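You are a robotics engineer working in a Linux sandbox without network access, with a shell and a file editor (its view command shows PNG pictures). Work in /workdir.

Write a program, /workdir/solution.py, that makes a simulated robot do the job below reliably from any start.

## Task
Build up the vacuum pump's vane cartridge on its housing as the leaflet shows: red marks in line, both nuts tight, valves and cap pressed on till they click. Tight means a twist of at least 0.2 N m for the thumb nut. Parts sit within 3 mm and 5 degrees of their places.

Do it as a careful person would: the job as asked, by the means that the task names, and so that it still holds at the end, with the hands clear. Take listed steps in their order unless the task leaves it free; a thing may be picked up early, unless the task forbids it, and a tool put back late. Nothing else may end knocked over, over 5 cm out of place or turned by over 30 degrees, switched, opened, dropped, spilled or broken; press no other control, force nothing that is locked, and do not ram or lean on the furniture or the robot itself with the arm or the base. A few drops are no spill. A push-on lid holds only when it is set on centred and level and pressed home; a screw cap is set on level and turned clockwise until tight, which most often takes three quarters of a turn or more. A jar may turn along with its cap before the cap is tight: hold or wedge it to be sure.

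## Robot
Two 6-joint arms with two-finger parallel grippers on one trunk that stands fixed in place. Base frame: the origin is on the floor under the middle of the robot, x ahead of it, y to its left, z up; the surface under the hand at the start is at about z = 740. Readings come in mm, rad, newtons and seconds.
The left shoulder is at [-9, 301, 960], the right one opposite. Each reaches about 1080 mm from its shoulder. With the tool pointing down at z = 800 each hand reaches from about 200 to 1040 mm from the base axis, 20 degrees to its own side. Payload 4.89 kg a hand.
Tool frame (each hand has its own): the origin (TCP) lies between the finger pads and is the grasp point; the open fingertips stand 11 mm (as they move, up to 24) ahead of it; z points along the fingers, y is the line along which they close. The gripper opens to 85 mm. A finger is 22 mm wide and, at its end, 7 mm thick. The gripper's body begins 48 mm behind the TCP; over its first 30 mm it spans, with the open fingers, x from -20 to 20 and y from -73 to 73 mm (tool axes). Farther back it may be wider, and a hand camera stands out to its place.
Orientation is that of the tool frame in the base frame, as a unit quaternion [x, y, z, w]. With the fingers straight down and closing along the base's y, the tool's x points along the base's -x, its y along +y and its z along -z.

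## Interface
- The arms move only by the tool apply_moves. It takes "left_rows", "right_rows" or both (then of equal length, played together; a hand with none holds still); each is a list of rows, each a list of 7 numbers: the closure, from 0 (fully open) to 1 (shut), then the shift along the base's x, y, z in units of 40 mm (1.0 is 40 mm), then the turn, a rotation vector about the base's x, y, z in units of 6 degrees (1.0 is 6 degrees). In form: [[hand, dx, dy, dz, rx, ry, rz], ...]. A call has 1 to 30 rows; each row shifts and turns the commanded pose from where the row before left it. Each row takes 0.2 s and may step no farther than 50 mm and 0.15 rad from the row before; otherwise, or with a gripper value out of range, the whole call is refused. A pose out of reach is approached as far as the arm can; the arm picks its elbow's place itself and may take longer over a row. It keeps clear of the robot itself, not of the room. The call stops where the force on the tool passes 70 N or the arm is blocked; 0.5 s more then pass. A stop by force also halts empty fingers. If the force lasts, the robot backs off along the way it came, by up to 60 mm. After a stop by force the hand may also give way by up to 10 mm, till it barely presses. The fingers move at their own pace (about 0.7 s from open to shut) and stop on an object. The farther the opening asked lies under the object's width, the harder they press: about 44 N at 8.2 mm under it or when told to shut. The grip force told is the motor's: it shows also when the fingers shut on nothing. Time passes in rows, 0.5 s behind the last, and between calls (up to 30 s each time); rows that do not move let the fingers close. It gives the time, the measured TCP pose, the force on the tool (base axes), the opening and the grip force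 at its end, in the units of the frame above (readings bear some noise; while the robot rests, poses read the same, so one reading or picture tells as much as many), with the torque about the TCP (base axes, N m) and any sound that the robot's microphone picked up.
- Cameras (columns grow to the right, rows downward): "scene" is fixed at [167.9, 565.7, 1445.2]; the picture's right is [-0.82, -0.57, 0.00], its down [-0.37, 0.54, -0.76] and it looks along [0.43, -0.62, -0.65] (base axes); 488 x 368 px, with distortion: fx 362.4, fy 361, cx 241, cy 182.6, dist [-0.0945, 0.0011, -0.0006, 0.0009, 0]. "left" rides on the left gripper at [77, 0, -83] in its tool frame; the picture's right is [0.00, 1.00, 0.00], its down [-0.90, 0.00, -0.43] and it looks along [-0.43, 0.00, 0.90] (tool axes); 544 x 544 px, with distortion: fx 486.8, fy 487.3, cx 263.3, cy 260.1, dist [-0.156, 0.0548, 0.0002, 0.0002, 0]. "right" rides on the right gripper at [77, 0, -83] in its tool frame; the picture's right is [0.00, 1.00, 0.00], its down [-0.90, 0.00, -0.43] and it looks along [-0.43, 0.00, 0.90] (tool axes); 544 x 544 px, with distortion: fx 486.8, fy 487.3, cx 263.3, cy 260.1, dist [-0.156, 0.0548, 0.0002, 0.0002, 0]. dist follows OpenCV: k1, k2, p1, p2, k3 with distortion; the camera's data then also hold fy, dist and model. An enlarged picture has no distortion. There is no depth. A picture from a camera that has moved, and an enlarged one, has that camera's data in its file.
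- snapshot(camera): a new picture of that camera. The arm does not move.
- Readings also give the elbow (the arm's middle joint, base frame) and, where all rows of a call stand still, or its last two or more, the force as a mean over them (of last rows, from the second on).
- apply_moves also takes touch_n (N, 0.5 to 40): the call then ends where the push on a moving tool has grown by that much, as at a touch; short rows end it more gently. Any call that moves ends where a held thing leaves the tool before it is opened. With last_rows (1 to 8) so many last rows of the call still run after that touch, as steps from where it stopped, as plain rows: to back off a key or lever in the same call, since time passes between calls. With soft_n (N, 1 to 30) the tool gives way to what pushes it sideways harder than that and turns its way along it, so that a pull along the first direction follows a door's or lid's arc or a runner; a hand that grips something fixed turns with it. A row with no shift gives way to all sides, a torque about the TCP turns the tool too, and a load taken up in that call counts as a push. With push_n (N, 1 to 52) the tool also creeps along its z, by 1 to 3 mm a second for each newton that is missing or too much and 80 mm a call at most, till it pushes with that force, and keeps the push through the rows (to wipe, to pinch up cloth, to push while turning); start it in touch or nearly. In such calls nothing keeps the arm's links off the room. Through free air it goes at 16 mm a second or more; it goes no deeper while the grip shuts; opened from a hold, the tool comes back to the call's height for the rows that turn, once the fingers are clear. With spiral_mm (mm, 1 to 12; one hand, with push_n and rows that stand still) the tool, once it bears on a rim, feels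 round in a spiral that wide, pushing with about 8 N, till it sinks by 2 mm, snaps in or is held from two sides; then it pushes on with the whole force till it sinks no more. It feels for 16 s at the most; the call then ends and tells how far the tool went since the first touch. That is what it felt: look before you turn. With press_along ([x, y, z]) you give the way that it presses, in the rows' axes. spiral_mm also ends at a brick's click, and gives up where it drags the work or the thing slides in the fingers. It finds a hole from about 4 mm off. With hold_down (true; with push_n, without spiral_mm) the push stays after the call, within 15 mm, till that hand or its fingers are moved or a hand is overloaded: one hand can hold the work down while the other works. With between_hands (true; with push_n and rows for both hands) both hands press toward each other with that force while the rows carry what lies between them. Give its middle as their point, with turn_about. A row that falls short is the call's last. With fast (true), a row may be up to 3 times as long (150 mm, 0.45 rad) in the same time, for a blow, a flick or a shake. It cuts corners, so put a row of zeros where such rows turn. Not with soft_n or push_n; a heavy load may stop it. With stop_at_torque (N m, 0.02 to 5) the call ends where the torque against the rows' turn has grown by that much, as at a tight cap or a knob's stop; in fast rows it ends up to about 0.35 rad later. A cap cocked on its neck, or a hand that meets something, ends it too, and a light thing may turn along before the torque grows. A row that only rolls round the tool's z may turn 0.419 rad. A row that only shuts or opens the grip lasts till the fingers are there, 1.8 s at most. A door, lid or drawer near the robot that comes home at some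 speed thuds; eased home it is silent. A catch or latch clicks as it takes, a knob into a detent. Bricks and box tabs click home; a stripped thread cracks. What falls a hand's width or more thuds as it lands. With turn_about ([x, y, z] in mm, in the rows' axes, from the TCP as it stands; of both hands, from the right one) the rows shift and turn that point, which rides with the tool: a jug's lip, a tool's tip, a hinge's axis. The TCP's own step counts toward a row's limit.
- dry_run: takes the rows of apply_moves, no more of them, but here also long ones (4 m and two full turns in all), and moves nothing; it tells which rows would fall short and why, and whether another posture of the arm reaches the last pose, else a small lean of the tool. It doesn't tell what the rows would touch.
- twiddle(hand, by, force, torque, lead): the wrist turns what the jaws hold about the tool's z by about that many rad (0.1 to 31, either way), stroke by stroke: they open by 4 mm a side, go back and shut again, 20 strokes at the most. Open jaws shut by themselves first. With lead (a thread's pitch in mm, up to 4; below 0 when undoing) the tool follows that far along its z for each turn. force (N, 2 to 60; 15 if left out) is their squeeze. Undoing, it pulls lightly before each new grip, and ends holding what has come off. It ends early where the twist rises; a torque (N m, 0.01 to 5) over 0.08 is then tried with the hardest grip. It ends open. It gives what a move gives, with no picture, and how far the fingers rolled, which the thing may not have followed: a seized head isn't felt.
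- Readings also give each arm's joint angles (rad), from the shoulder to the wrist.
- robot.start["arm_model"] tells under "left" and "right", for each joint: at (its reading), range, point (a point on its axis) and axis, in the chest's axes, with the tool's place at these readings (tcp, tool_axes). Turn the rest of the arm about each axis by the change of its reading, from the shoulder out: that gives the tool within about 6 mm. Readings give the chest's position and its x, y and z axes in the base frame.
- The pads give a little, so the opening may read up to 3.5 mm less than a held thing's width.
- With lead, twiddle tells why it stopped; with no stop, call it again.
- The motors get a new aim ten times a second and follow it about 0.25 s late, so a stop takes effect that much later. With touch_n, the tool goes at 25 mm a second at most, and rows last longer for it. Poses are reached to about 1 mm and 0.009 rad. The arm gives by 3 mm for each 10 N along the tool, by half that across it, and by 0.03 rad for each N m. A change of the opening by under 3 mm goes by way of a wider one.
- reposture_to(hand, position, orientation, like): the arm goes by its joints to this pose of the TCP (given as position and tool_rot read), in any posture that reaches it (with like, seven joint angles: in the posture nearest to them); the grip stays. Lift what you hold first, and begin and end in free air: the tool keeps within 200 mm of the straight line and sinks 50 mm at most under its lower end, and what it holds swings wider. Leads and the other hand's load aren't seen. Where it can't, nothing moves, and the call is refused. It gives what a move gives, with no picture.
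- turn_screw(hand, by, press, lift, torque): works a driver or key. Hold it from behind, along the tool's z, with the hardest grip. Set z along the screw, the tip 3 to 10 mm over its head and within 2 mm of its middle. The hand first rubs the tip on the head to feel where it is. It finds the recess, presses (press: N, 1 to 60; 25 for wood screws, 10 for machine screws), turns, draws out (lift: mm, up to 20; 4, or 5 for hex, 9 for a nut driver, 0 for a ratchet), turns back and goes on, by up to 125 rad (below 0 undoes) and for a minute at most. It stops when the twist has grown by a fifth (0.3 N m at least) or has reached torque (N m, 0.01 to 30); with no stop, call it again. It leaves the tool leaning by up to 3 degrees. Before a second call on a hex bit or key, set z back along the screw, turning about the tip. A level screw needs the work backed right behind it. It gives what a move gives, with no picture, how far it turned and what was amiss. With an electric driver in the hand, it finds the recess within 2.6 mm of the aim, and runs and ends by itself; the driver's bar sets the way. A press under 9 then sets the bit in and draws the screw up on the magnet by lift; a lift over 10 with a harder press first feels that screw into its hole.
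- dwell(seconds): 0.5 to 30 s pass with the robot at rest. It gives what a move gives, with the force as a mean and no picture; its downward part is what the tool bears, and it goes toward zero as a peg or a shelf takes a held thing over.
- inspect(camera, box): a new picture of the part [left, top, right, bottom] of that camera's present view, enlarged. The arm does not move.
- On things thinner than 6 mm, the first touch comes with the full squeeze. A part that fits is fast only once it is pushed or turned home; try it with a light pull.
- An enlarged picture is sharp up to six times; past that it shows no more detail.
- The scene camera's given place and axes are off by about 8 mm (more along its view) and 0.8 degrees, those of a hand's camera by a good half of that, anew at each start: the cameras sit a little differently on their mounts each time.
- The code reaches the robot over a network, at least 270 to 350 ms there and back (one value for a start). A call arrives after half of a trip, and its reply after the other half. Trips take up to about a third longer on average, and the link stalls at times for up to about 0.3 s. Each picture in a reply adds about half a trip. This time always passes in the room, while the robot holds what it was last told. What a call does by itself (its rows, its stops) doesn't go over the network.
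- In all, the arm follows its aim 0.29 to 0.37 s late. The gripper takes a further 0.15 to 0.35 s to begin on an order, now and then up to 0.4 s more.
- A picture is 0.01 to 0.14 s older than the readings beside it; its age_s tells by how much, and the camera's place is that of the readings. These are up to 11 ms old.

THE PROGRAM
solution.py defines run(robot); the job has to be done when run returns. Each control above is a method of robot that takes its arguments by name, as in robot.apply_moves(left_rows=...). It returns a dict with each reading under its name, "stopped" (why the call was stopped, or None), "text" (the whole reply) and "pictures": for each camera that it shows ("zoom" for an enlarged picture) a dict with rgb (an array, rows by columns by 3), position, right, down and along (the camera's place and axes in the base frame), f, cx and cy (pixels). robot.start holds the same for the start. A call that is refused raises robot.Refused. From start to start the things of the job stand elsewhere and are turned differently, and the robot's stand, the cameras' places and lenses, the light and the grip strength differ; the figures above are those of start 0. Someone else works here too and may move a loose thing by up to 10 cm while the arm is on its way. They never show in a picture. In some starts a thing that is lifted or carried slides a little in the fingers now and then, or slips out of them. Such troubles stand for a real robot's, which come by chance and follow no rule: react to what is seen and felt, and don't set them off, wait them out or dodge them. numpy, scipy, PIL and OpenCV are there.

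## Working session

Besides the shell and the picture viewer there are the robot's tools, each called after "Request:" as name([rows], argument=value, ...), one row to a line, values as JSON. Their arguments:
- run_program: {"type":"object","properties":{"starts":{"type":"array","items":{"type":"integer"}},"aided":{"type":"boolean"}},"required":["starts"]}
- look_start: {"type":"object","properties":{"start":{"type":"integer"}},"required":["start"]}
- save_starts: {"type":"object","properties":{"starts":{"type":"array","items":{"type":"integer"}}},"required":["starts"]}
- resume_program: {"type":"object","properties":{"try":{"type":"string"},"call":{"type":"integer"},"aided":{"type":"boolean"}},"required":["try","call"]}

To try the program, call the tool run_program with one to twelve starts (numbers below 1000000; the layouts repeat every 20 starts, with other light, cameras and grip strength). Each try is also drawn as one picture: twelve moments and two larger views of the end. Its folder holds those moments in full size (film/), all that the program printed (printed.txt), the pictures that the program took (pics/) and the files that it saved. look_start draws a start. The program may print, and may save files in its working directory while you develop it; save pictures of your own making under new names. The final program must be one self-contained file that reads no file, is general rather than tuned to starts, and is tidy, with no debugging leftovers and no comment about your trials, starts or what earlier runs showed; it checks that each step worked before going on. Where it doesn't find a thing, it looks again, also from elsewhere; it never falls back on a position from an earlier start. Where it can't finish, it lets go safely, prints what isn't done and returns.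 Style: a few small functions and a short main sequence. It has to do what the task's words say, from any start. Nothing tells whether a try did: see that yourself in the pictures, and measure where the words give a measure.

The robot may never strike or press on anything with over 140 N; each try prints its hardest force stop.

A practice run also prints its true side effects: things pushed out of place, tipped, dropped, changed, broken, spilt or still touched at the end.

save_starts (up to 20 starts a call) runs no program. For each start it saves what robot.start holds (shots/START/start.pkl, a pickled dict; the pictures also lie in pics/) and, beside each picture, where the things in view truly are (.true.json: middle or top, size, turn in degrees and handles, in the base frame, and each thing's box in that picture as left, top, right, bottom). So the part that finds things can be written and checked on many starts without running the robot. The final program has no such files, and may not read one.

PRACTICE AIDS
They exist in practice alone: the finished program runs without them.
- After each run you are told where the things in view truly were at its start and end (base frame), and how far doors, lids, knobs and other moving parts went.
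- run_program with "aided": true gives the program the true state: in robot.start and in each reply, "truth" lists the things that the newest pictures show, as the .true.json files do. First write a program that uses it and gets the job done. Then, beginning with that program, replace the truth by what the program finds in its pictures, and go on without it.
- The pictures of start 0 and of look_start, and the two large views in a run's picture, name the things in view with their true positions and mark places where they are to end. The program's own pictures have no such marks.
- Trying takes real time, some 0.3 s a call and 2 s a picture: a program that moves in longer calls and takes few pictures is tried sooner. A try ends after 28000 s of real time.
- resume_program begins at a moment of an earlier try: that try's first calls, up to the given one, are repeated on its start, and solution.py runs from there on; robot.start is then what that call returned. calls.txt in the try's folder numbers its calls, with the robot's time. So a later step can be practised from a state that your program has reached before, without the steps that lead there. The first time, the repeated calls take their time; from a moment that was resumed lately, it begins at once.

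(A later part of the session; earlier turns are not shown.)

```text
start 69: the program ran to its end; ended at 622 s after 275 calls; force stops 0; side effects: none; picture: runs/015_start69/film.png
truly, at the start (base frame, mm): shaft seal middle [665.0, -187.0, 744.0], turned 128.0 degrees; tall rotor middle [568.0, 283.0, 752.0], turned -25.0 degrees; tall stator middle [599.0, -76.0, 752.0], turned 94.0 degrees; tall vane middle [728.0, -206.0, 764.0], turned -90.0 degrees; tall vane middle [728.0, -242.0, 764.0], turned -90.0 degrees; short rotor middle [522.0, 177.0, 748.0], turned 87.0 degrees; short stator middle [813.0, 293.0, 748.0], turned -142.0 degrees; short vane middle [510.0, -438.0, 748.0], turned -33.0 degrees; short vane middle [678.0, -24.0, 760.0], turned -25.0 degrees; middle plate middle [726.0, 119.0, 745.0], turned -89.0 degrees; end cover middle [484.0, -187.0, 749.0], turned -24.0 degrees; dowel pin middle [764.0, -224.0, 794.0], turned -90.0 degrees; spacer collar middle [474.0, -297.0, 745.0], turned 81.0 degrees; dowel pin middle [764.0, -296.0, 794.0], turned -90.0 degrees; spacer collar middle [683.0, -335.0, 745.0], turned 158.0 degrees; thumb nut middle [856.0, -365.0, 747.0], turned -155.0 degrees
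truly, at the end (base frame, mm): shaft seal middle [665.0, -187.0, 744.0], turned 128.0 degrees; tall rotor middle [568.0, 283.0, 752.0], turned -25.0 degrees; tall stator middle [599.0, -76.0, 752.0], turned 94.0 degrees; tall vane middle [741.0, -216.0, 759.0], turned 77.0 degrees; short rotor middle [522.0, 177.0, 748.0], turned 87.0 degrees; short stator middle [813.0, 293.0, 748.0], turned -142.0 degrees; short vane middle [293.0, -312.0, 746.0], turned 155.0 degrees; short vane middle [681.0, -18.0, 754.0], turned -26.0 degrees; middle plate middle [726.0, 119.0, 745.0], turned -89.0 degrees; end cover middle [484.0, -187.0, 749.0], turned -24.0 degrees; dowel pin middle [792.0, -170.0, 742.0], turned -12.0 degrees; spacer collar middle [474.0, -297.0, 745.0], turned 81.0 degrees; dowel pin middle [776.0, -299.0, 815.0], turned -97.0 degrees; spacer collar middle [683.0, -335.0, 745.0], turned 158.0 degrees; thumb nut middle [903.0, -369.0, 752.0], turned -94.0 degrees; exhaust valve middle [800.0, 43.0, 747.0], turned 88.0 degrees
(2, 0.37, 0)] 
c273 614s colour [0.92, 0.92, 0.91] 0.00 
c273 614s examined dowel pin [ 863.91 -318.7   744.84] 29.00 5.00 [ 879.69 -289.99  742.34] 0 0.32 [e273] T:[([792.0, -170.0, 742.0], 90), ([776.0, -299.0, 815.0], 18)]
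Traceback (most recent call last):
  File "solution.py", line 2015, in _run
    goal = job.fetch(step)
  File "solution.py", line 1616, in fetch
    part = self.revisit(self.locate(step.kind), step)
                        ~~~~~~~~~~~^^^^^^^^^^^
  File "solution.py", line 1997, in locate
    part = _locate(self, kind)
  File "solution.py", line 1565, in locate
    self.search(self.look_from(*lookout), kind)
    ~~~~~~~~~~~^^^^^^^^^^^^^^^^^^^^^^^^^^^^^^^^
  File "solution.py", line 1556, in search
    self.examine(Part(shape, pose(*spot - shape.height / 2 * UP)), 8 + shape.size[0] / 2)
    ~~~~~~~~~~~~^^^^^^^^^^^^^^^^^^^^^^^^^^^^^^^^^^^^^^^^^^^^^^^^^^^^^^^^^^^^^^^^^^^^^^^^^
  File "solution.py", line 1520, in examine
    bench.forget(part, doubt=seen.score < 0.5)
    ~~~~~~~~~~~~^^^^^^^^^^^^^^^^^^^^^^^^^^^^^^
  File "solution.py", line 928, in forget
    self.doubts += [(part.kind.upright, part.middle)] * doubt
                   ~~~~~~~~~~~~~~~~~~~~~~~~~~~~~~~~~~~^~~~~~~
TypeError: can't multiply sequence by non-int of type 'numpy.bool'
c273 614s RESULT dowel pin CRASH 37 [([792.0, -170.0, 742.0], 90), ([776.0, -299.0, 815.0], 18)] 
c275 622s cpu 121.40 
............................................................................................................................................................................................................................................................................................................................................................................................................................................................................................................................................................................................................................................................................................................................................................................................................................................................................................................................................................................................................................................................................................................................................

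start 70: the program ran to its end; ended at 581 s after 261 calls; force stops 0; side effects: none; picture: runs/015_start70/film.png
truly, at the start (base frame, mm): shaft seal middle [527.0, -207.0, 744.0], turned -173.0 degrees; tall rotor middle [693.0, 107.0, 752.0], turned 15.0 degrees; tall stator middle [850.0, 228.0, 752.0], turned 177.0 degrees; tall vane middle [728.0, -206.0, 764.0], turned -90.0 degrees; tall vane middle [728.0, -242.0, 764.0], turned -90.0 degrees; short rotor middle [696.0, 300.0, 748.0], turned 7.0 degrees; short stator middle [515.0, 79.0, 748.0], turned -117.0 degrees; short vane middle [583.0, -329.0, 748.0], turned -94.0 degrees; short vane middle [524.0, -299.0, 748.0], turned 67.0 degrees; middle plate middle [785.0, 57.0, 745.0], turned -104.0 degrees; end cover middle [545.0, -105.0, 749.0], turned 65.0 degrees; dowel pin middle [764.0, -224.0, 794.0], turned -90.0 degrees; spacer collar middle [553.0, -353.0, 745.0], turned 164.0 degrees; dowel pin middle [764.0, -296.0, 794.0], turned -90.0 degrees; spacer collar middle [662.0, -71.0, 745.0], turned 145.0 degrees; thumb nut middle [786.0, -52.0, 747.0], turned -35.0 degrees
truly, at the end (base frame, mm): shaft seal middle [527.0, -207.0, 744.0], turned -173.0 degrees; tall rotor middle [693.0, 107.0, 752.0], turned 15.0 degrees; tall stator middle [850.0, 228.0, 752.0], turned 177.0 degrees; tall vane middle [658.0, -201.0, 742.0], turned -81.0 degrees; tall vane middle [743.0, -251.0, 759.0], turned -116.0 degrees; short rotor middle [696.0, 300.0, 748.0], turned 7.0 degrees; short stator middle [515.0, 79.0, 748.0], turned -117.0 degrees; short vane middle [584.0, -325.0, 748.0], turned -95.0 degrees; short vane middle [400.0, -252.0, 742.0], turned 109.0 degrees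; middle plate middle [785.0, 57.0, 745.0], turned -104.0 degrees; end cover middle [545.0, -105.0, 749.0], turned 65.0 degrees; dowel pin middle [808.0, -176.0, 742.0], turned -36.0 degrees; spacer collar middle [553.0, -353.0, 745.0], turned 164.0 degrees; dowel pin middle [729.0, -165.0, 754.0], turned -140.0 degrees; spacer collar middle [662.0, -71.0, 745.0], turned 145.0 degrees; thumb nut middle [786.0, -52.0, 747.0], turned -35.0 degrees
p [ 0.   -0.   29.91] 0 37.90 slip [-0.32  0.59 -0.14] 
c249 551s DROPPED thumb nut 2 [ 507.  -384.9  911.5] 
c253 556s search thumb nut [((12.45, 12.45, 12.45, 15), array([ 506., -383.,  740.]), 0.78), ((12.45, 12.45, 12.45, 15), array([786., -53., 740.]), 0.63)] [] [v24] T:[([786.0, -52.0, 747.0], 0), ([506.0, -383.0, 747.0], 0)]
c259 571s postures [(46, 0.56, 16), (-6, 0.3, 0), (42, 0.42, 7)] 
c259 571s colour [1.0, 0.92, 0.83] 1.00 
c259 571s examined thumb nut [ 506.22 -382.96  747.13] 8 15 [ 506.58 -384.95  745.59] 16 0.76 [e259] T:[([786.0, -52.0, 747.0], 0), ([506.0, -383.0, 747.0], 0)]
Traceback (most recent call last):
  File "solution.py", line 2015, in _run
    goal = job.fetch(step)
  File "solution.py", line 1616, in fetch
    part = self.revisit(self.locate(step.kind), step)
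  File "solution.py", line 1606, in revisit
    return self.examine(part, 8)
           ~~~~~~~~~~~~^^^^^^^^^
  File "solution.py", line 1520, in examine
    bench.forget(part, doubt=seen.score < 0.5)
    ~~~~~~~~~~~~^^^^^^^^^^^^^^^^^^^^^^^^^^^^^^
  File "solution.py", line 928, in forget
    self.doubts += [(part.kind.upright, part.middle)] * doubt
                   ~~~~~~~~~~~~~~~~~~~~~~~~~~~~~~~~~~~^~~~~~~
TypeError: can't multiply sequence by non-int of type 'numpy.bool'
c259 571s RESULT thumb nut CRASH 37 [([786.0, -52.0, 747.0], 0), ([506.0, -383.0, 747.0], 0)] 
c261 581s cpu 116.73 
............................................................................................................................................................................................................................................................................................................................................................................................................................................................................................................................................................................................................................................................................................................................................................................................................................................................................................................................................................................................................................................................................................................................................

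start 71: the program ran to its end; ended at 517 s after 246 calls; force stops 0; side effects: none; picture: runs/015_start71/film.png
truly, at the start (base frame, mm): shaft seal middle [538.0, -449.0, 744.0], turned 35.0 degrees; tall rotor middle [796.0, -46.0, 752.0], turned -93.0 degrees; tall stator middle [479.0, -192.0, 752.0], turned -85.0 degrees; tall vane middle [728.0, -256.0, 764.0], turned -90.0 degrees; tall vane middle [728.0, -292.0, 764.0], turned -90.0 degrees; short rotor middle [713.0, 25.0, 748.0], turned -94.0 degrees; short stator middle [539.0, 70.0, 748.0], turned -170.0 degrees; short vane middle [643.0, -43.0, 748.0], turned -37.0 degrees; short vane middle [854.0, -367.0, 748.0], turned 140.0 degrees; middle plate middle [621.0, 195.0, 745.0], turned 120.0 degrees; end cover middle [614.0, -144.0, 749.0], turned 169.0 degrees; dowel pin middle [764.0, -274.0, 794.0], turned -90.0 degrees; spacer collar middle [779.0, -189.0, 745.0], turned -149.0 degrees; dowel pin middle [764.0, -346.0, 794.0], turned -90.0 degrees; spacer collar middle [697.0, -360.0, 745.0], turned -148.0 degrees; thumb nut middle [740.0, -479.0, 747.0], turned -150.0 degrees
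truly, at the end (base frame, mm): shaft seal middle [542.0, -451.0, 744.0], turned 35.0 degrees; tall rotor middle [796.0, -46.0, 752.0], turned -93.0 degrees; tall stator middle [479.0, -192.0, 752.0], turned -85.0 degrees; tall vane middle [718.0, -269.0, 763.0], turned -34.0 degrees; tall vane middle [725.0, -282.0, 769.0], turned -82.0 degrees; short rotor middle [713.0, 25.0, 748.0], turned -94.0 degrees; short stator middle [539.0, 70.0, 748.0], turned -170.0 degrees; short vane middle [643.0, -41.0, 748.0], turned -37.0 degrees; middle plate middle [621.0, 195.0, 745.0], turned 120.0 degrees; end cover middle [614.0, -144.0, 749.0], turned 169.0 degrees; dowel pin middle [779.0, -279.0, 814.0], turned -70.0 degrees; spacer collar middle [779.0, -189.0, 745.0], turned -149.0 degrees; dowel pin middle [687.0, -218.0, 742.0], turned 70.0 degrees; spacer collar middle [697.0, -360.0, 745.0], turned -148.0 degrees; thumb nut middle [740.0, -479.0, 747.0], turned -150.0 degrees; exhaust valve middle [710.0, -204.0, 747.0], turned 60.0 degrees
76, 0.76, 0)] 
c244 509s colour [0.82, 0.86, 0.68] 0.86 
c244 509s examined dowel pin [ 679.78 -215.62  744.15] 29.00 5.00 [ 686.97 -218.23  741.65] 0 0.93 [e244] T:[([779.0, -279.0, 814.0], 24), ([687.0, -218.0, 742.0], 90)]
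Traceback (most recent call last):
  File "solution.py", line 2015, in _run
    goal = job.fetch(step)
  File "solution.py", line 1616, in fetch
    part = self.revisit(self.locate(step.kind), step)
                        ~~~~~~~~~~~^^^^^^^^^^^
  File "solution.py", line 1997, in locate
    part = _locate(self, kind)
  File "solution.py", line 1565, in locate
    self.search(self.look_from(*lookout), kind)
    ~~~~~~~~~~~^^^^^^^^^^^^^^^^^^^^^^^^^^^^^^^^
  File "solution.py", line 1556, in search
    self.examine(Part(shape, pose(*spot - shape.height / 2 * UP)), 8 + shape.size[0] / 2)
    ~~~~~~~~~~~~^^^^^^^^^^^^^^^^^^^^^^^^^^^^^^^^^^^^^^^^^^^^^^^^^^^^^^^^^^^^^^^^^^^^^^^^^
  File "solution.py", line 1520, in examine
    bench.forget(part, doubt=seen.score < 0.5)
    ~~~~~~~~~~~~^^^^^^^^^^^^^^^^^^^^^^^^^^^^^^
  File "solution.py", line 928, in forget
    self.doubts += [(part.kind.upright, part.middle)] * doubt
                   ~~~~~~~~~~~~~~~~~~~~~~~~~~~~~~~~~~~^~~~~~~
TypeError: can't multiply sequence by non-int of type 'numpy.bool'
c244 509s RESULT dowel pin CRASH 35 [([779.0, -279.0, 814.0], 24), ([687.0, -218.0, 742.0], 90)] 
c246 517s cpu 105.99 
............................................................................................................................................................................................................................................................................................................................................................................................................................................................................................................................................................................................................................................................................................................................................................................................................................................................................................................................................................................................................................................................................................................................................

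start 73: the program ran to its end; ended at 589 s after 268 calls; force stops 0; side effects: none; picture: runs/015_start73/film.png
truly, at the start (base frame, mm): shaft seal middle [583.0, -128.0, 744.0], turned 73.0 degrees; tall rotor middle [558.0, 255.0, 752.0], turned 13.0 degrees; tall stator middle [503.0, -17.0, 752.0], turned 5.0 degrees; tall vane middle [728.0, -206.0, 764.0], turned -90.0 degrees; tall vane middle [728.0, -242.0, 764.0], turned -90.0 degrees; short rotor middle [676.0, 295.0, 748.0], turned 104.0 degrees; short stator middle [653.0, 126.0, 748.0], turned -65.0 degrees; short vane middle [701.0, 14.0, 748.0], turned 171.0 degrees; short vane middle [499.0, -404.0, 748.0], turned 157.0 degrees; middle plate middle [779.0, 86.0, 745.0], turned 172.0 degrees; end cover middle [555.0, -211.0, 749.0], turned 92.0 degrees; dowel pin middle [764.0, -224.0, 794.0], turned -90.0 degrees; spacer collar middle [789.0, -22.0, 745.0], turned -177.0 degrees; dowel pin middle [764.0, -296.0, 794.0], turned -90.0 degrees; spacer collar middle [773.0, -125.0, 745.0], turned 77.0 degrees; thumb nut middle [687.0, -344.0, 747.0], turned 7.0 degrees
truly, at the end (base frame, mm): shaft seal middle [583.0, -128.0, 744.0], turned 73.0 degrees; tall rotor middle [558.0, 255.0, 752.0], turned 13.0 degrees; tall stator middle [503.0, -17.0, 752.0], turned 5.0 degrees; tall vane middle [750.0, -203.0, 759.0], turned 105.0 degrees; tall vane middle [733.0, -216.0, 759.0], turned 72.0 degrees; short rotor middle [676.0, 295.0, 748.0], turned 104.0 degrees; short stator middle [653.0, 126.0, 748.0], turned -65.0 degrees; short vane middle [700.0, 13.0, 748.0], turned 170.0 degrees; short vane middle [479.0, -450.0, 742.0], turned 157.0 degrees; middle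 plate middle [779.0, 86.0, 745.0], turned 172.0 degrees; end cover middle [555.0, -211.0, 749.0], turned 92.0 degrees; dowel pin middle [748.0, -175.0, 756.0], turned 127.0 degrees; spacer collar middle [789.0, -22.0, 745.0], turned -177.0 degrees; dowel pin middle [741.0, -305.0, 759.0], turned 179.0 degrees; thumb nut middle [687.0, -344.0, 747.0], turned 7.0 degrees; exhaust valve middle [534.0, -131.0, 746.0], turned 141.0 degrees
   ! apply_moves  [('heard', 'thud')] 
c255 548s DROPPED dowel pin 3 [ 754.9 -258.1  980.1] 
c259 553s search dowel pin [] [] [v20] T:[([748.0, -175.0, 756.0], 109), ([741.0, -305.0, 759.0], 90)]
c260 553s search dowel pin [((42.0, 2.5, 0.5, 5.0), array([ 741., -305.,  756.]), 0.77)] [v21] T:[([748.0, -175.0, 756.0], 109), ([741.0, -305.0, 759.0], 90)]
c266 581s postures [(73, 0.72, 0)] 
c266 581s colour [1.0, 0.94, 0.75] 0.00 
c266 581s examined dowel pin [ 740.84 -304.55  758.32] 8 5.00 [ 740.71 -304.82  758.32] 0 0.67 [e266] T:[([748.0, -175.0, 756.0], 109), ([741.0, -305.0, 759.0], 90)]
Traceback (most recent call last):
  File "solution.py", line 2015, in _run
    goal = job.fetch(step)
  File "solution.py", line 1616, in fetch
    part = self.revisit(self.locate(step.kind), step)
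  File "solution.py", line 1606, in revisit
    return self.examine(part, 8)
           ~~~~~~~~~~~~^^^^^^^^^
  File "solution.py", line 1520, in examine
    bench.forget(part, doubt=seen.score < 0.5)
    ~~~~~~~~~~~~^^^^^^^^^^^^^^^^^^^^^^^^^^^^^^
  File "solution.py", line 928, in forget
    self.doubts += [(part.kind.upright, part.middle)] * doubt
                   ~~~~~~~~~~~~~~~~~~~~~~~~~~~~~~~~~~~^~~~~~~
TypeError: can't multiply sequence by non-int of type 'numpy.bool'
c266 581s RESULT dowel pin CRASH 48 [([748.0, -175.0, 756.0], 109), ([741.0, -305.0, 759.0], 90)] 
c268 589s cpu 129.23 
............................................................................................................................................................................................................................................................................................................................................................................................................................................................................................................................................................................................................................................................................................................................................................................................................................................................................................................................................................................................................................................................................................................................................

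start 76: the program ran to its end; ended at 537 s after 248 calls; force stops 0; side effects: none; picture: runs/015_start76/film.png
truly, at the start (base frame, mm): shaft seal middle [596.0, -225.0, 744.0], turned -13.0 degrees; tall rotor middle [776.0, 226.0, 752.0], turned 18.0 degrees; tall stator middle [690.0, -123.0, 752.0], turned -69.0 degrees; tall vane middle [828.0, -206.0, 764.0], turned -90.0 degrees; tall vane middle [828.0, -242.0, 764.0], turned -90.0 degrees; short rotor middle [571.0, 30.0, 748.0], turned -85.0 degrees; short stator middle [660.0, 133.0, 748.0], turned -118.0 degrees; short vane middle [662.0, -222.0, 748.0], turned 155.0 degrees; short vane middle [898.0, -128.0, 748.0], turned 6.0 degrees; middle plate middle [779.0, 65.0, 745.0], turned 77.0 degrees; end cover middle [559.0, -98.0, 749.0], turned -124.0 degrees; dowel pin middle [864.0, -224.0, 794.0], turned -90.0 degrees; spacer collar middle [675.0, -260.0, 745.0], turned -167.0 degrees; dowel pin middle [864.0, -296.0, 794.0], turned -90.0 degrees; spacer collar middle [929.0, -355.0, 745.0], turned 162.0 degrees; thumb nut middle [646.0, 44.0, 747.0], turned 140.0 degrees
truly, at the end (base frame, mm): shaft seal middle [596.0, -225.0, 744.0], turned -13.0 degrees; tall rotor middle [776.0, 226.0, 752.0], turned 18.0 degrees; tall stator middle [690.0, -123.0, 752.0], turned -69.0 degrees; tall vane middle [777.0, -265.0, 742.0], turned 97.0 degrees; tall vane middle [824.0, -254.0, 759.0], turned 4.0 degrees; short rotor middle [571.0, 30.0, 748.0], turned -85.0 degrees; short stator middle [660.0, 133.0, 748.0], turned -118.0 degrees; short vane middle [663.0, -220.0, 748.0], turned 153.0 degrees; short vane middle [892.0, -135.0, 742.0], turned 8.0 degrees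; middle plate middle [779.0, 65.0, 745.0], turned 77.0 degrees; end cover middle [559.0, -98.0, 749.0], turned -124.0 degrees; dowel pin middle [910.0, -238.0, 742.0], turned -153.0 degrees; spacer collar middle [675.0, -260.0, 745.0], turned -167.0 degrees; dowel pin middle [855.0, -153.0, 742.0], turned -129.0 degrees; spacer collar middle [929.0, -355.0, 745.0], turned 162.0 degrees; thumb nut middle [645.0, 44.0, 747.0], turned 159.0 degrees
, (41, 0.7, 58)] 
c246 528s colour [1.0, 1.0, 1.0] 1.00 
c246 528s examined short vane [ 888.28 -136.34  744.35] 11.12 3.90 [ 892.55 -135.36  741.3 ] 0 1.04 [e246] T:[([663.0, -220.0, 748.0], 0), ([892.0, -135.0, 742.0], 90)]
Traceback (most recent call last):
  File "solution.py", line 2015, in _run
    goal = job.fetch(step)
  File "solution.py", line 1616, in fetch
    part = self.revisit(self.locate(step.kind), step)
                        ~~~~~~~~~~~^^^^^^^^^^^
  File "solution.py", line 1997, in locate
    part = _locate(self, kind)
  File "solution.py", line 1565, in locate
    self.search(self.look_from(*lookout), kind)
    ~~~~~~~~~~~^^^^^^^^^^^^^^^^^^^^^^^^^^^^^^^^
  File "solution.py", line 1556, in search
    self.examine(Part(shape, pose(*spot - shape.height / 2 * UP)), 8 + shape.size[0] / 2)
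    ~~~~~~~~~~~~^^^^^^^^^^^^^^^^^^^^^^^^^^^^^^^^^^^^^^^^^^^^^^^^^^^^^^^^^^^^^^^^^^^^^^^^^
  File "solution.py", line 1520, in examine
    bench.forget(part, doubt=seen.score < 0.5)
    ~~~~~~~~~~~~^^^^^^^^^^^^^^^^^^^^^^^^^^^^^^
  File "solution.py", line 928, in forget
    self.doubts += [(part.kind.upright, part.middle)] * doubt
                   ~~~~~~~~~~~~~~~~~~~~~~~~~~~~~~~~~~~^~~~~~~
TypeError: can't multiply sequence by non-int of type 'numpy.bool'
c246 528s RESULT short vane CRASH 70 [([663.0, -220.0, 748.0], 0), ([892.0, -135.0, 742.0], 90)] 
c248 537s cpu 142.89 
............................................................................................................................................................................................................................................................................................................................................................................................................................................................................................................................................................................................................................................................................................................................................................................................................................................................................................................................................................................................................................................................................................................................................

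start 77: the program ran to its end; ended at 619 s after 306 calls; force stops 0; side effects: none; picture: runs/015_start77/film.png
truly, at the start (base frame, mm): shaft seal middle [517.0, -179.0, 744.0], turned -140.0 degrees; tall rotor middle [588.0, 203.0, 752.0], turned 68.0 degrees; tall stator middle [557.0, 107.0, 752.0], turned 118.0 degrees; tall vane middle [728.0, -206.0, 764.0], turned -90.0 degrees; tall vane middle [728.0, -242.0, 764.0], turned -90.0 degrees; short rotor middle [733.0, 270.0, 748.0], turned 142.0 degrees; short stator middle [655.0, 77.0, 748.0], turned 86.0 degrees; short vane middle [728.0, -137.0, 748.0], turned -73.0 degrees; short vane middle [625.0, -211.0, 748.0], turned -25.0 degrees; middle plate middle [924.0, 215.0, 745.0], turned 3.0 degrees; end cover middle [578.0, -46.0, 749.0], turned 94.0 degrees; dowel pin middle [764.0, -224.0, 794.0], turned -90.0 degrees; spacer collar middle [665.0, -282.0, 745.0], turned 45.0 degrees; dowel pin middle [764.0, -296.0, 794.0], turned -90.0 degrees; spacer collar middle [602.0, -294.0, 745.0], turned -131.0 degrees; thumb nut middle [375.0, -295.0, 747.0], turned 64.0 degrees
truly, at the end (base frame, mm): shaft seal middle [517.0, -179.0, 744.0], turned -140.0 degrees; tall rotor middle [588.0, 203.0, 752.0], turned 68.0 degrees; tall stator middle [557.0, 107.0, 752.0], turned 118.0 degrees; tall vane middle [755.0, -502.0, 746.0], turned 123.0 degrees; tall vane middle [726.0, -240.0, 759.0], turned -86.0 degrees; short rotor middle [733.0, 270.0, 748.0], turned 142.0 degrees; short stator middle [655.0, 77.0, 748.0], turned 86.0 degrees; short vane middle [718.0, -152.0, 742.0], turned -29.0 degrees; short vane middle [624.0, -213.0, 748.0], turned -25.0 degrees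; middle plate middle [924.0, 215.0, 745.0], turned 3.0 degrees; end cover middle [578.0, -46.0, 749.0], turned 94.0 degrees; dowel pin middle [753.0, -281.0, 759.0], turned -19.0 degrees; spacer collar middle [665.0, -282.0, 745.0], turned 45.0 degrees; dowel pin middle [741.0, -138.0, 751.0], turned -34.0 degrees; spacer collar middle [602.0, -294.0, 745.0], turned -131.0 degrees; thumb nut middle [375.0, -295.0, 747.0], turned 64.0 degrees
, 0.62, 17)] 
c304 612s colour [0.88, 0.75, 0.88] 0.57 
c304 612s examined dowel pin [ 737.77 -149.74  745.19] 29.00 5.00 [ 740.85 -139.82  753.68] 17 0.72 [e304] T:[([753.0, -281.0, 759.0], 90), ([741.0, -138.0, 751.0], 77)]
Traceback (most recent call last):
  File "solution.py", line 2015, in _run
    goal = job.fetch(step)
  File "solution.py", line 1616, in fetch
    part = self.revisit(self.locate(step.kind), step)
                        ~~~~~~~~~~~^^^^^^^^^^^
  File "solution.py", line 1997, in locate
    part = _locate(self, kind)
  File "solution.py", line 1565, in locate
    self.search(self.look_from(*lookout), kind)
    ~~~~~~~~~~~^^^^^^^^^^^^^^^^^^^^^^^^^^^^^^^^
  File "solution.py", line 1556, in search
    self.examine(Part(shape, pose(*spot - shape.height / 2 * UP)), 8 + shape.size[0] / 2)
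    ~~~~~~~~~~~~^^^^^^^^^^^^^^^^^^^^^^^^^^^^^^^^^^^^^^^^^^^^^^^^^^^^^^^^^^^^^^^^^^^^^^^^^
  File "solution.py", line 1520, in examine
    bench.forget(part, doubt=seen.score < 0.5)
    ~~~~~~~~~~~~^^^^^^^^^^^^^^^^^^^^^^^^^^^^^^
  File "solution.py", line 928, in forget
    self.doubts += [(part.kind.upright, part.middle)] * doubt
                   ~~~~~~~~~~~~~~~~~~~~~~~~~~~~~~~~~~~^~~~~~~
TypeError: can't multiply sequence by non-int of type 'numpy.bool'
c304 612s RESULT dowel pin CRASH 34 [([753.0, -281.0, 759.0], 90), ([741.0, -138.0, 751.0], 77)] 
c306 619s cpu 128.11 
............................................................................................................................................................................................................................................................................................................................................................................................................................................................................................................................................................................................................................................................................................................................................................................................................................................................................................................................................................................................................................................................................................................................................

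start 78: the program ran to its end; ended at 589 s after 257 calls; force stops 0; side effects: none; picture: runs/015_start78/film.png
truly, at the start (base frame, mm): shaft seal middle [578.0, -449.0, 744.0], turned 147.0 degrees; tall rotor middle [683.0, 130.0, 752.0], turned 30.0 degrees; tall stator middle [750.0, 41.0, 752.0], turned 171.0 degrees; tall vane middle [728.0, -256.0, 764.0], turned -90.0 degrees; tall vane middle [728.0, -292.0, 764.0], turned -90.0 degrees; short rotor middle [555.0, 134.0, 748.0], turned 113.0 degrees; short stator middle [483.0, -75.0, 748.0], turned -99.0 degrees; short vane middle [517.0, -194.0, 748.0], turned 174.0 degrees; short vane middle [682.0, -119.0, 760.0], turned -63.0 degrees; middle plate middle [786.0, 277.0, 745.0], turned 7.0 degrees; end cover middle [384.0, -22.0, 749.0], turned 91.0 degrees; dowel pin middle [764.0, -274.0, 794.0], turned -90.0 degrees; spacer collar middle [569.0, -266.0, 745.0], turned 137.0 degrees; dowel pin middle [764.0, -346.0, 794.0], turned -90.0 degrees; spacer collar middle [780.0, -183.0, 745.0], turned -118.0 degrees; thumb nut middle [425.0, -231.0, 747.0], turned 51.0 degrees
truly, at the end (base frame, mm): shaft seal middle [578.0, -449.0, 744.0], turned 147.0 degrees; tall rotor middle [683.0, 130.0, 752.0], turned 30.0 degrees; tall stator middle [750.0, 41.0, 752.0], turned 171.0 degrees; tall vane middle [727.0, -245.0, 769.0], turned -96.0 degrees; tall vane middle [730.0, -273.0, 759.0], turned -84.0 degrees; short rotor middle [555.0, 134.0, 748.0], turned 113.0 degrees; short stator middle [483.0, -75.0, 748.0], turned -99.0 degrees; short vane middle [603.0, -197.0, 742.0], turned 103.0 degrees; short vane middle [682.0, -119.0, 760.0], turned -63.0 degrees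; middle plate middle [786.0, 277.0, 745.0], turned 7.0 degrees; end cover middle [384.0, -22.0, 749.0], turned 91.0 degrees; dowel pin middle [812.0, -230.0, 742.0], turned 180.0 degrees; spacer collar middle [569.0, -266.0, 745.0], turned 137.0 degrees; dowel pin middle [610.0, -323.0, 742.0], turned -172.0 degrees; spacer collar middle [780.0, -183.0, 745.0], turned -118.0 degrees; thumb nut middle [429.0, -229.0, 747.0], turned 30.0 degrees
 557s gripped 24.80 room 6.00 grip [ 0.    0.   29.91] 0 37.90 slip [-0.25 -0.02  0.32] 
c245 560s   ! apply_moves  [('heard', 'thud')] 
c245 560s DROPPED thumb nut 3 [ 425.5 -230.1  915.8] 
c249 565s search thumb nut [((12.45, 12.45, 12.45, 15), array([ 428., -229.,  739.]), 0.73), ((12.45, 12.45, 12.45, 15), array([ 860., -403.,  739.]), 0.7)] [] [v19] T:[([429.0, -229.0, 747.0], 0)]
c255 580s postures [(42, 0.54, 13), (-11, 0.24, 0), (31, 0.4, 0)] 
c255 580s colour [1.0, 0.96, 0.96] 1.00 
c255 580s examined thumb nut [ 428.47 -228.94  746.47] 8 15 [ 428.6  -230.61  745.29] 13 0.74 [e255] T:[([429.0, -229.0, 747.0], 0)]
Traceback (most recent call last):
  File "solution.py", line 2015, in _run
    goal = job.fetch(step)
  File "solution.py", line 1616, in fetch
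    part = self.revisit(self.locate(step.kind), step)
  File "solution.py", line 1606, in revisit
    return self.examine(part, 8)
           ~~~~~~~~~~~~^^^^^^^^^
  File "solution.py", line 1520, in examine
    bench.forget(part, doubt=seen.score < 0.5)
    ~~~~~~~~~~~~^^^^^^^^^^^^^^^^^^^^^^^^^^^^^^
  File "solution.py", line 928, in forget
    self.doubts += [(part.kind.upright, part.middle)] * doubt
                   ~~~~~~~~~~~~~~~~~~~~~~~~~~~~~~~~~~~^~~~~~~
TypeError: can't multiply sequence by non-int of type 'numpy.bool'
c255 580s RESULT thumb nut CRASH 35 [([429.0, -229.0, 747.0], 0)] 
c257 589s cpu 162.21 
............................................................................................................................................................................................................................................................................................................................................................................................................................................................................................................................................................................................................................................................................................................................................................................................................................................................................................................................................................................................................................................................................................................................................
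```

```bash
cd /workdir && ls && wc -l src/*.py dev/*.py && cat build.sh && cat src/a_shapes.py
```

```text
build.sh
dev
pics
runs
shots
solution.py
src
start0
   327 src/a_shapes.py
   465 src/b_vision.py
   236 src/c_bench.py
   143 src/d_arm.py
   206 src/e_plan.py
   510 src/f_job.py
    34 dev/base.py
    56 dev/collect.py
    80 dev/debug.py
    16 dev/exp_head.py
    69 dev/geo.py
    67 dev/harness.py
    47 dev/lib.py
    14 dev/mont.py
    12 dev/prep.py
     2 dev/raw.py
  1201 dev/solution_run010.py
     6 dev/sub.py
    36 dev/t_clue.py
    21 dev/t_det.py
    14 dev/t_hand.py
    17 dev/t_house.py
    18 dev/t_joint.py
    19 dev/t_look.py
    21 dev/t_map.py
    47 dev/t_mock.py
    67 dev/t_mock_drop.py
    24 dev/t_plan.py
    28 dev/t_shape.py
     5 dev/t_show.py
  3808 total
#!/bin/sh
cd /workdir; cat src/*.py > solution.py
if [ "$1" = final ]; then sed -i -E '/^ *(say|checkpoint)\(/d' solution.py; else cat dev/debug.py >> solution.py; fi
[ "$1" = drop ] && cat dev/harness.py >> solution.py
python3 -c "exec(open('solution.py').read())"
"""Build up the vacuum pump's vane cartridge on its housing, in the order of the leaflet.

The hand cameras find the parts by colour and fit edge models to them.  Each part is picked
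where the gripper has room, measured again in the fingers, set on under a force guard and then
looked at in its place.  Lengths are in mm, angles in degrees, poses are 4 x 4 matrices.
A part's frame has its origin in the middle of its underside, x along its long side.
"""
import re
from contextlib import suppress
from dataclasses import dataclass, field, replace
from functools import cached_property, lru_cache, partial
from itertools import product

import cv2
import numpy as np
from scipy.spatial.transform import Rotation

UP = np.array([0.0, 0.0, 1.0])


class Trouble(Exception):
    """Something went wrong in a way that calls for a fresh look and another try."""


class Missing(Exception):
    """A part cannot be found anywhere."""


# ---------------------------------------------------------------- poses

def pose(x=0.0, y=0.0, z=0.0, yaw=0.0, pitch=0.0, roll=0.0):
    matrix = np.eye(4)
    matrix[:3, :3] = Rotation.from_euler("ZYX", [yaw, pitch, roll], degrees=True).as_matrix()
    matrix[:3, 3] = x, y, z
    return matrix


def inverse(matrix):
    return np.linalg.inv(matrix)


def apply(matrix, points):
    return np.asarray(points, float) @ matrix[:3, :3].T + matrix[:3, 3]


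def nudged(matrix, shift, turn=(0.0, 0.0, 0.0)):
    """The pose shifted, and turned about its own origin, in the axes it is given in."""
    result = matrix.copy()
    result[:3, :3] = Rotation.from_rotvec(turn, degrees=True).as_matrix() @ matrix[:3, :3]
    result[:3, 3] += shift
    return result


def turn_between(start, end):
    return Rotation.from_matrix(end[:3, :3] @ start[:3, :3].T).as_rotvec(degrees=True)


def heading(matrix):
    """The turn about the vertical, read from the y axis, which is the one that leans least."""
    return np.degrees(np.arctan2(-matrix[0, 1], matrix[1, 1]))


def leaning(matrix):
    """The angle between a pose's z axis and the vertical."""
    return np.degrees(np.arccos(min(1.0, abs(matrix[2, 2]))))


def wrap(angle, period=360.0):
    return (angle + period / 2) % period - period / 2


def apart(first, second):
    return np.linalg.norm(first[:2, 3] - second[:2, 3])


# ---------------------------------------------------------------- shapes
# An edge sample is five vectors: its point, its tangent, the normals of the two faces that meet
# there, and a normal that makes it show as a crease (zero where it shows only as a silhouette).

@lru_cache(maxsize=500)
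def outline(a, b, r, count):
    """Points and outward normals round a rectangle of half sides a, b with corner radius r."""
    angles = np.radians(np.arange(0, 360, 2.0) + 1)
    normals = np.c_[np.cos(angles), np.sin(angles)]
    ring = np.sign(normals) * [a - r, b - r] + r * normals
    ring, normals = np.vstack([ring, ring[:1]]), np.vstack([normals, normals[:1]])
    run = np.r_[0, np.cumsum(np.linalg.norm(np.diff(ring, axis=0), axis=1))]
    stops = (np.arange(count) + 0.5) * run[-1] / count
    points, normals = (np.c_[np.interp(stops, run, v[:, 0]), np.interp(stops, run, v[:, 1]),
                             np.zeros(count)] for v in (ring, normals))
    return points, normals / np.linalg.norm(normals, axis=1, keepdims=True)


def samples(*vectors):
    return np.stack(np.broadcast_arrays(*vectors), axis=1).astype(float)


def rim(a, b, r, z, count, face=UP):
    points, normals = outline(a, b, r, count)
    return samples(points + z * UP, np.cross(UP, normals), face, normals, face)


def mark(x, y, z, r, count=12, a=None, b=None, face=UP):
    """The edge of a round or oblong hole, seen only from the side that it opens to."""
    points, normals = outline(a or r, b or r, r, count)
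    return samples(points + [x, y, z], np.cross(UP, normals), face, face, face)


def line(start, end, count, face=UP):
    start, end = np.array(start, float), np.array(end, float)
    points = start + np.outer((np.arange(count) + 0.5) / count, end - start)
    return samples(points, (end - start) / np.linalg.norm(end - start), face, face, face)


def sides(a, b, r, heights):
    """Upright lines that show where they form the silhouette."""
    facets = 4 if r < 1 else 36
    angles = np.arange(facets) * 2 * np.pi / facets
    left = np.c_[np.cos(angles), np.sin(angles), 0 * angles]
    right = np.roll(left, -1, axis=0)
    middle = (left + right) / np.linalg.norm(left + right, axis=1, keepdims=True)
    points = np.sign(middle) * [a - r, b - r, 0] + r * middle
    return np.vstack([samples(points + z * UP, UP, left, right, 0 * UP) for z in heights])


def prism(a, b, r, foot, top, count):
    return np.vstack([rim(a, b, r, top, count), rim(a, b, r, foot, count // 2, -UP),
                      sides(a, b, r, np.linspace(foot, top, 5)[1:-1])])


def bevel(a, b, z, face):
    """A bevelled end, which shows where it forms the silhouette."""
    points, normals = outline(a, b, 0.5, 20)
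    tangents, slope = np.cross(UP, normals), 0.83 * normals + 0.55 * face
    return np.vstack([samples(points - normals + z * UP, tangents, face, slope, 0 * UP),
                      samples(points + z * UP - 1.5 * face, tangents, slope, normals, 0 * UP)])


def moved(edges, matrix):
    result = edges @ matrix[:3, :3].T
    result[:, 0] += matrix[:3, 3]
    return result


STUDS = [(-37.0, 0.0), (37.0, 0.0)]
DOWEL_HOLES = [(-26.0, -20.5), (26.0, -20.5)]
NIPPLES = [(-17.0, 19.0), (17.0, 19.0)]
STUD_TOP, SHAFT_TOP, HOUSING_HEIGHT, FLANGE_HEIGHT = 87.2, 57.0, 40.0, 12.0
SLOTS, SLEEVES = [(x, -18.0) for x in (-54, -18, 18, 54)], [(-36.0, 18.0), (36.0, 18.0)]
RACK_HEIGHT, SLOT_DEPTH, SLEEVE_TOP, SLEEVE_DEPTH = 16.0, 4.0, 38.0, 25.6


def plate_edges(top, *more):
    holes = [mark(x, y, top, 3.05) for x, y in DOWEL_HOLES] + [mark(x, y, top, 3.3) for x, y in STUDS]
    return np.vstack([rim(47.9, 28.9, 11, top, 72), rim(47.9, 28.9, 11, 0, 24, -UP), *holes, *more])


@dataclass(eq=False)
class Kind:
    """A part's shape as it rests, upright or fallen."""
    name: str
    colour: str
    size: tuple             # half length, half width, corner radius, height
    period: float           # the turn after which it looks the same; 0 for round parts
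    edges: np.ndarray
    bite: float = 6.0       # how far the fingertips reach down its sides
    neck: float = 0.0       # the height below which it is too narrow to grip
    shell: np.ndarray = None  # edges that hold from all sides, if the others hold only from above
    righted: "Kind" = None  # what a fallen kind becomes by a quarter turn that lifts its x axis
    turn: np.ndarray = field(default_factory=pose)  # the upright part's pose in this frame

    @property
    def height(self):
        return self.size[3]

    @property
    def upright(self):
        return self.righted.upright if self.righted else self

    @property
    def round(self):
        return self.upright.size[2] == self.upright.size[1]

    @property
    def all_round(self):
        return self.edges if self.shell is None else self.shell

    def above(self, z):
        """The same kind with only those edges that lie over a height."""
        edges, shell = (some[some[:, 0, 2] > z] for some in (self.edges, self.all_round))
        return replace(self, edges=edges, shell=shell)


def round_kind(name, colour, r, height, foot, top, marks, rings, **rest):
    """A round part, with marks on its top and rings of these radii on its underside."""
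    edges = np.vstack([prism(r, r, r, foot, top, 40), *marks])
    shell = np.vstack([rim(r, r, r, top, 32), rim(r, r, r, foot, 32, -UP), sides(r, r, r, np.linspace(foot, top, 7)[1:-1]),
                       *marks, *[mark(0, 0, 0, ring, 32, face=-UP) for ring in rings]])
    return Kind(name, colour, (r, r, r, height), 0, edges, shell=shell, **rest)


def rotor_kind(name, height):
    r = 17.7
    body = prism(r, r, r, 0, height, 56)
    slots = [line((7.5 * sx, 2.5 * sy, height), (17 * sx, 2.5 * sy, height), 7) for sx in (-1, 1) for sy in (-1, 1)]
    edges = np.vstack([body[abs(body[:, 0, 1]) > 3], mark(0, 0, height, 0.2, 20, 5.55, 4.0), *slots])
    return Kind(name, "steel", (r, r, r, height), 180, edges, 12, shell=body)


def vane_kind(name, colour, height, bite):
    a, b = 6.25, 1.95
    shell = np.vstack([bevel(a, b, 0, -UP), bevel(a, b, height, UP), sides(a, b, 0.5, np.arange(2.3, height - 2, 1.57))])
    return Kind(name, colour, (a, b, 0.5, height), 180, prism(a, b, 0.5, 0.6, height - 1.2, 32), bite, shell=shell)


def lying(kind, period, yaw=0):
    """A kind on its side; with a yaw of 90, on its broad side."""
    deep, wide = kind.size[1::-1] if yaw else kind.size[:2]
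    turn = pose(-kind.height / 2, 0, deep, pitch=90) @ pose(yaw=yaw)
    return Kind(kind.name, kind.colour, (kind.height / 2, wide, 0.5, 2 * deep), period, moved(kind.all_round, turn),
                deep + 5, righted=kind, turn=turn)


def upside_down(side):
    kind = side.righted
    turn = pose(z=kind.height, pitch=180)
    return Kind(kind.name, kind.colour, kind.size, 0, moved(kind.all_round, turn), kind.height - 3, righted=side, turn=turn)


PLATE = (48.0, 29.0, 11.0)
SEAL = round_kind("shaft seal", "red", 11, 8, 0.25, 7.85, [mark(0, 0, 7.4, 6.6, 24)], [6.6], bite=4.5)
TALL_ROTOR, SHORT_ROTOR = rotor_kind("tall rotor", 23.8), rotor_kind("short rotor", 15.8)
TALL_STATOR, SHORT_STATOR = (Kind(name, "steel", (*PLATE, h), 360, plate_edges(h, mark(0, 3.3, h, 22.1, 32)), bite)
                             for name, h, bite in (("tall stator", 24.0, 16), ("short stator", 16.0, 13)))
TALL_VANE, SHORT_VANE = vane_kind("tall vane", "brown", 23.6, 12), vane_kind("short vane", "black", 15.6, 8.5)
MIDDLE_PLATE = Kind("middle plate", "steel", (*PLATE, 10.0), 360,
                    plate_edges(10, mark(0, 0, 10, 6.8, 16), mark(0, 22, 10, 2.75)), 8)
COVER = Kind("end cover", "steel", (*PLATE, 12.0), 360,
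             plate_edges(12, mark(0, 0, 17, 8.6, 12), mark(0, 0, 17, 6.8, 12),
                         *[mark(x, y, 18.3, 3) for x, y in NIPPLES]), 10)
DOWEL = Kind("dowel pin", "steel", (2.5, 2.5, 2.5, 84.0), 0,
             np.vstack([sides(2.5, 2.5, 2.5, np.linspace(4, 80, 20)), rim(1.6, 1.6, 1.6, 84, 16),
                        rim(1.6, 1.6, 1.6, 0, 16, -UP)]), 9)
COLLAR = round_kind("spacer collar", "black", 8, 10, 0.6, 9.5, [mark(0, 0, 10.1, 3.95, 16)], [3.95], bite=8)
NUT = round_kind("thumb nut", "brass", 12.45, 15, 5, 14.5, [mark(0, 0, 15.2, 3.95, 16)], [3.95, 6.7], bite=9, neck=5)
CAP = round_kind("bearing cap", "blue", 12.15, 12, 0.2, 11.2, [], [10.45], bite=8)
VALVE = round_kind("exhaust valve", "green", 7, 12, 0.35, 11.3, [], [4.3], bite=6)

FALLEN = {kind: [lying(kind, 180, 90), lying(kind, 180)] for kind in (TALL_VANE, SHORT_VANE)}
FALLEN |= {kind: [lying(kind, 180)] for kind in (SEAL, TALL_ROTOR, SHORT_ROTOR, DOWEL, COLLAR)}
FALLEN |= {kind: [side := lying(kind, 360), upside_down(side)] for kind in (NUT, CAP, VALVE)}

HOUSING = Kind("housing", "steel", (*PLATE, 0.0), 360,
               np.vstack([rim(48, 29, 11, 0, 96), mark(0, 0, 0, 11.65, 32),
                          *[mark(x, y, 0, 3.1, 16) for x, y in DOWEL_HOLES],
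                          *[mark(x, y, STUD_TOP, 2.0) for x, y in STUDS],
                          *[moved(sides(2.85, 2.85, 2.85, np.linspace(5, 80, 12)), pose(x, y)) for x, y in STUDS]]))
RACK = Kind("rack", "steel", (75.0, 34.0, 0.5, RACK_HEIGHT), 360,
            np.vstack([rim(75, 34, 0.5, RACK_HEIGHT, 96), *[mark(x, y, SLEEVE_TOP, 6) for x, y in SLEEVES],
                       *[mark(x, y, RACK_HEIGHT, 0.2, 12, 7, 2.5) for x, y in SLOTS]]))


@dataclass(eq=False)
class Part:
    kind: Kind
    pose: np.ndarray
    score: float = 1.0
    sunk: float = 0.0  # how deep it stands in a hole or slot

    @property
    def size(self):
        return self.kind.size

    @property
    def middle(self):
        return apply(self.pose, self.kind.height / 2 * UP)

    @property
    def tilted(self):
        return rise(self) > 0.4

    @property
    def body(self):
        """The part in the frame that it has when it stands upright."""
        return Part(self.kind.upright, self.pose @ self.kind.turn)


@dataclass(eq=False)
class Solid:
    """Something to keep clear of: a rounded box that reaches down from its top without end."""
    pose: np.ndarray
    size: tuple


def post(frame, x, y, radius, height):
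    return Solid(frame @ pose(x, y), (radius, radius, radius, height))


def rise(solid):
    """How far the highest corner of a leaning solid's top lies over the top's middle."""
    return abs(solid.pose[2, :2]) @ solid.size[:2]


def top_of(solid):
    return solid.pose[2, 3] + solid.size[3] + rise(solid)


def distance_outside(size, points):
    """Signed distance in plan from a rounded rectangle."""
    a, b, r = size[:3]
    dx, dy = abs(points[..., 0]) - a + r, abs(points[..., 1]) - b + r
    return np.hypot(np.maximum(dx, 0), np.maximum(dy, 0)) + np.minimum(np.maximum(dx, dy), 0) - r


def distance_from(solid, points):
    local = apply(inverse(solid.pose), points)
    return np.maximum(distance_outside(solid.size, local), local[..., 2] - solid.size[3])


def surround(solid, margin, z, count=32):
    return apply(solid.pose, outline(*[max(v + margin, 0.1) for v in solid.size[:3]], count)[0] + z * UP)


def overlap(first, second):
    """Whether either one reaches well into the other."""
    return any(distance_outside(one.size, apply(inverse(one.pose), surround(other, -3.5, 0))).min() < 1.5
               for one, other in ((first, second), (second, first)))
```

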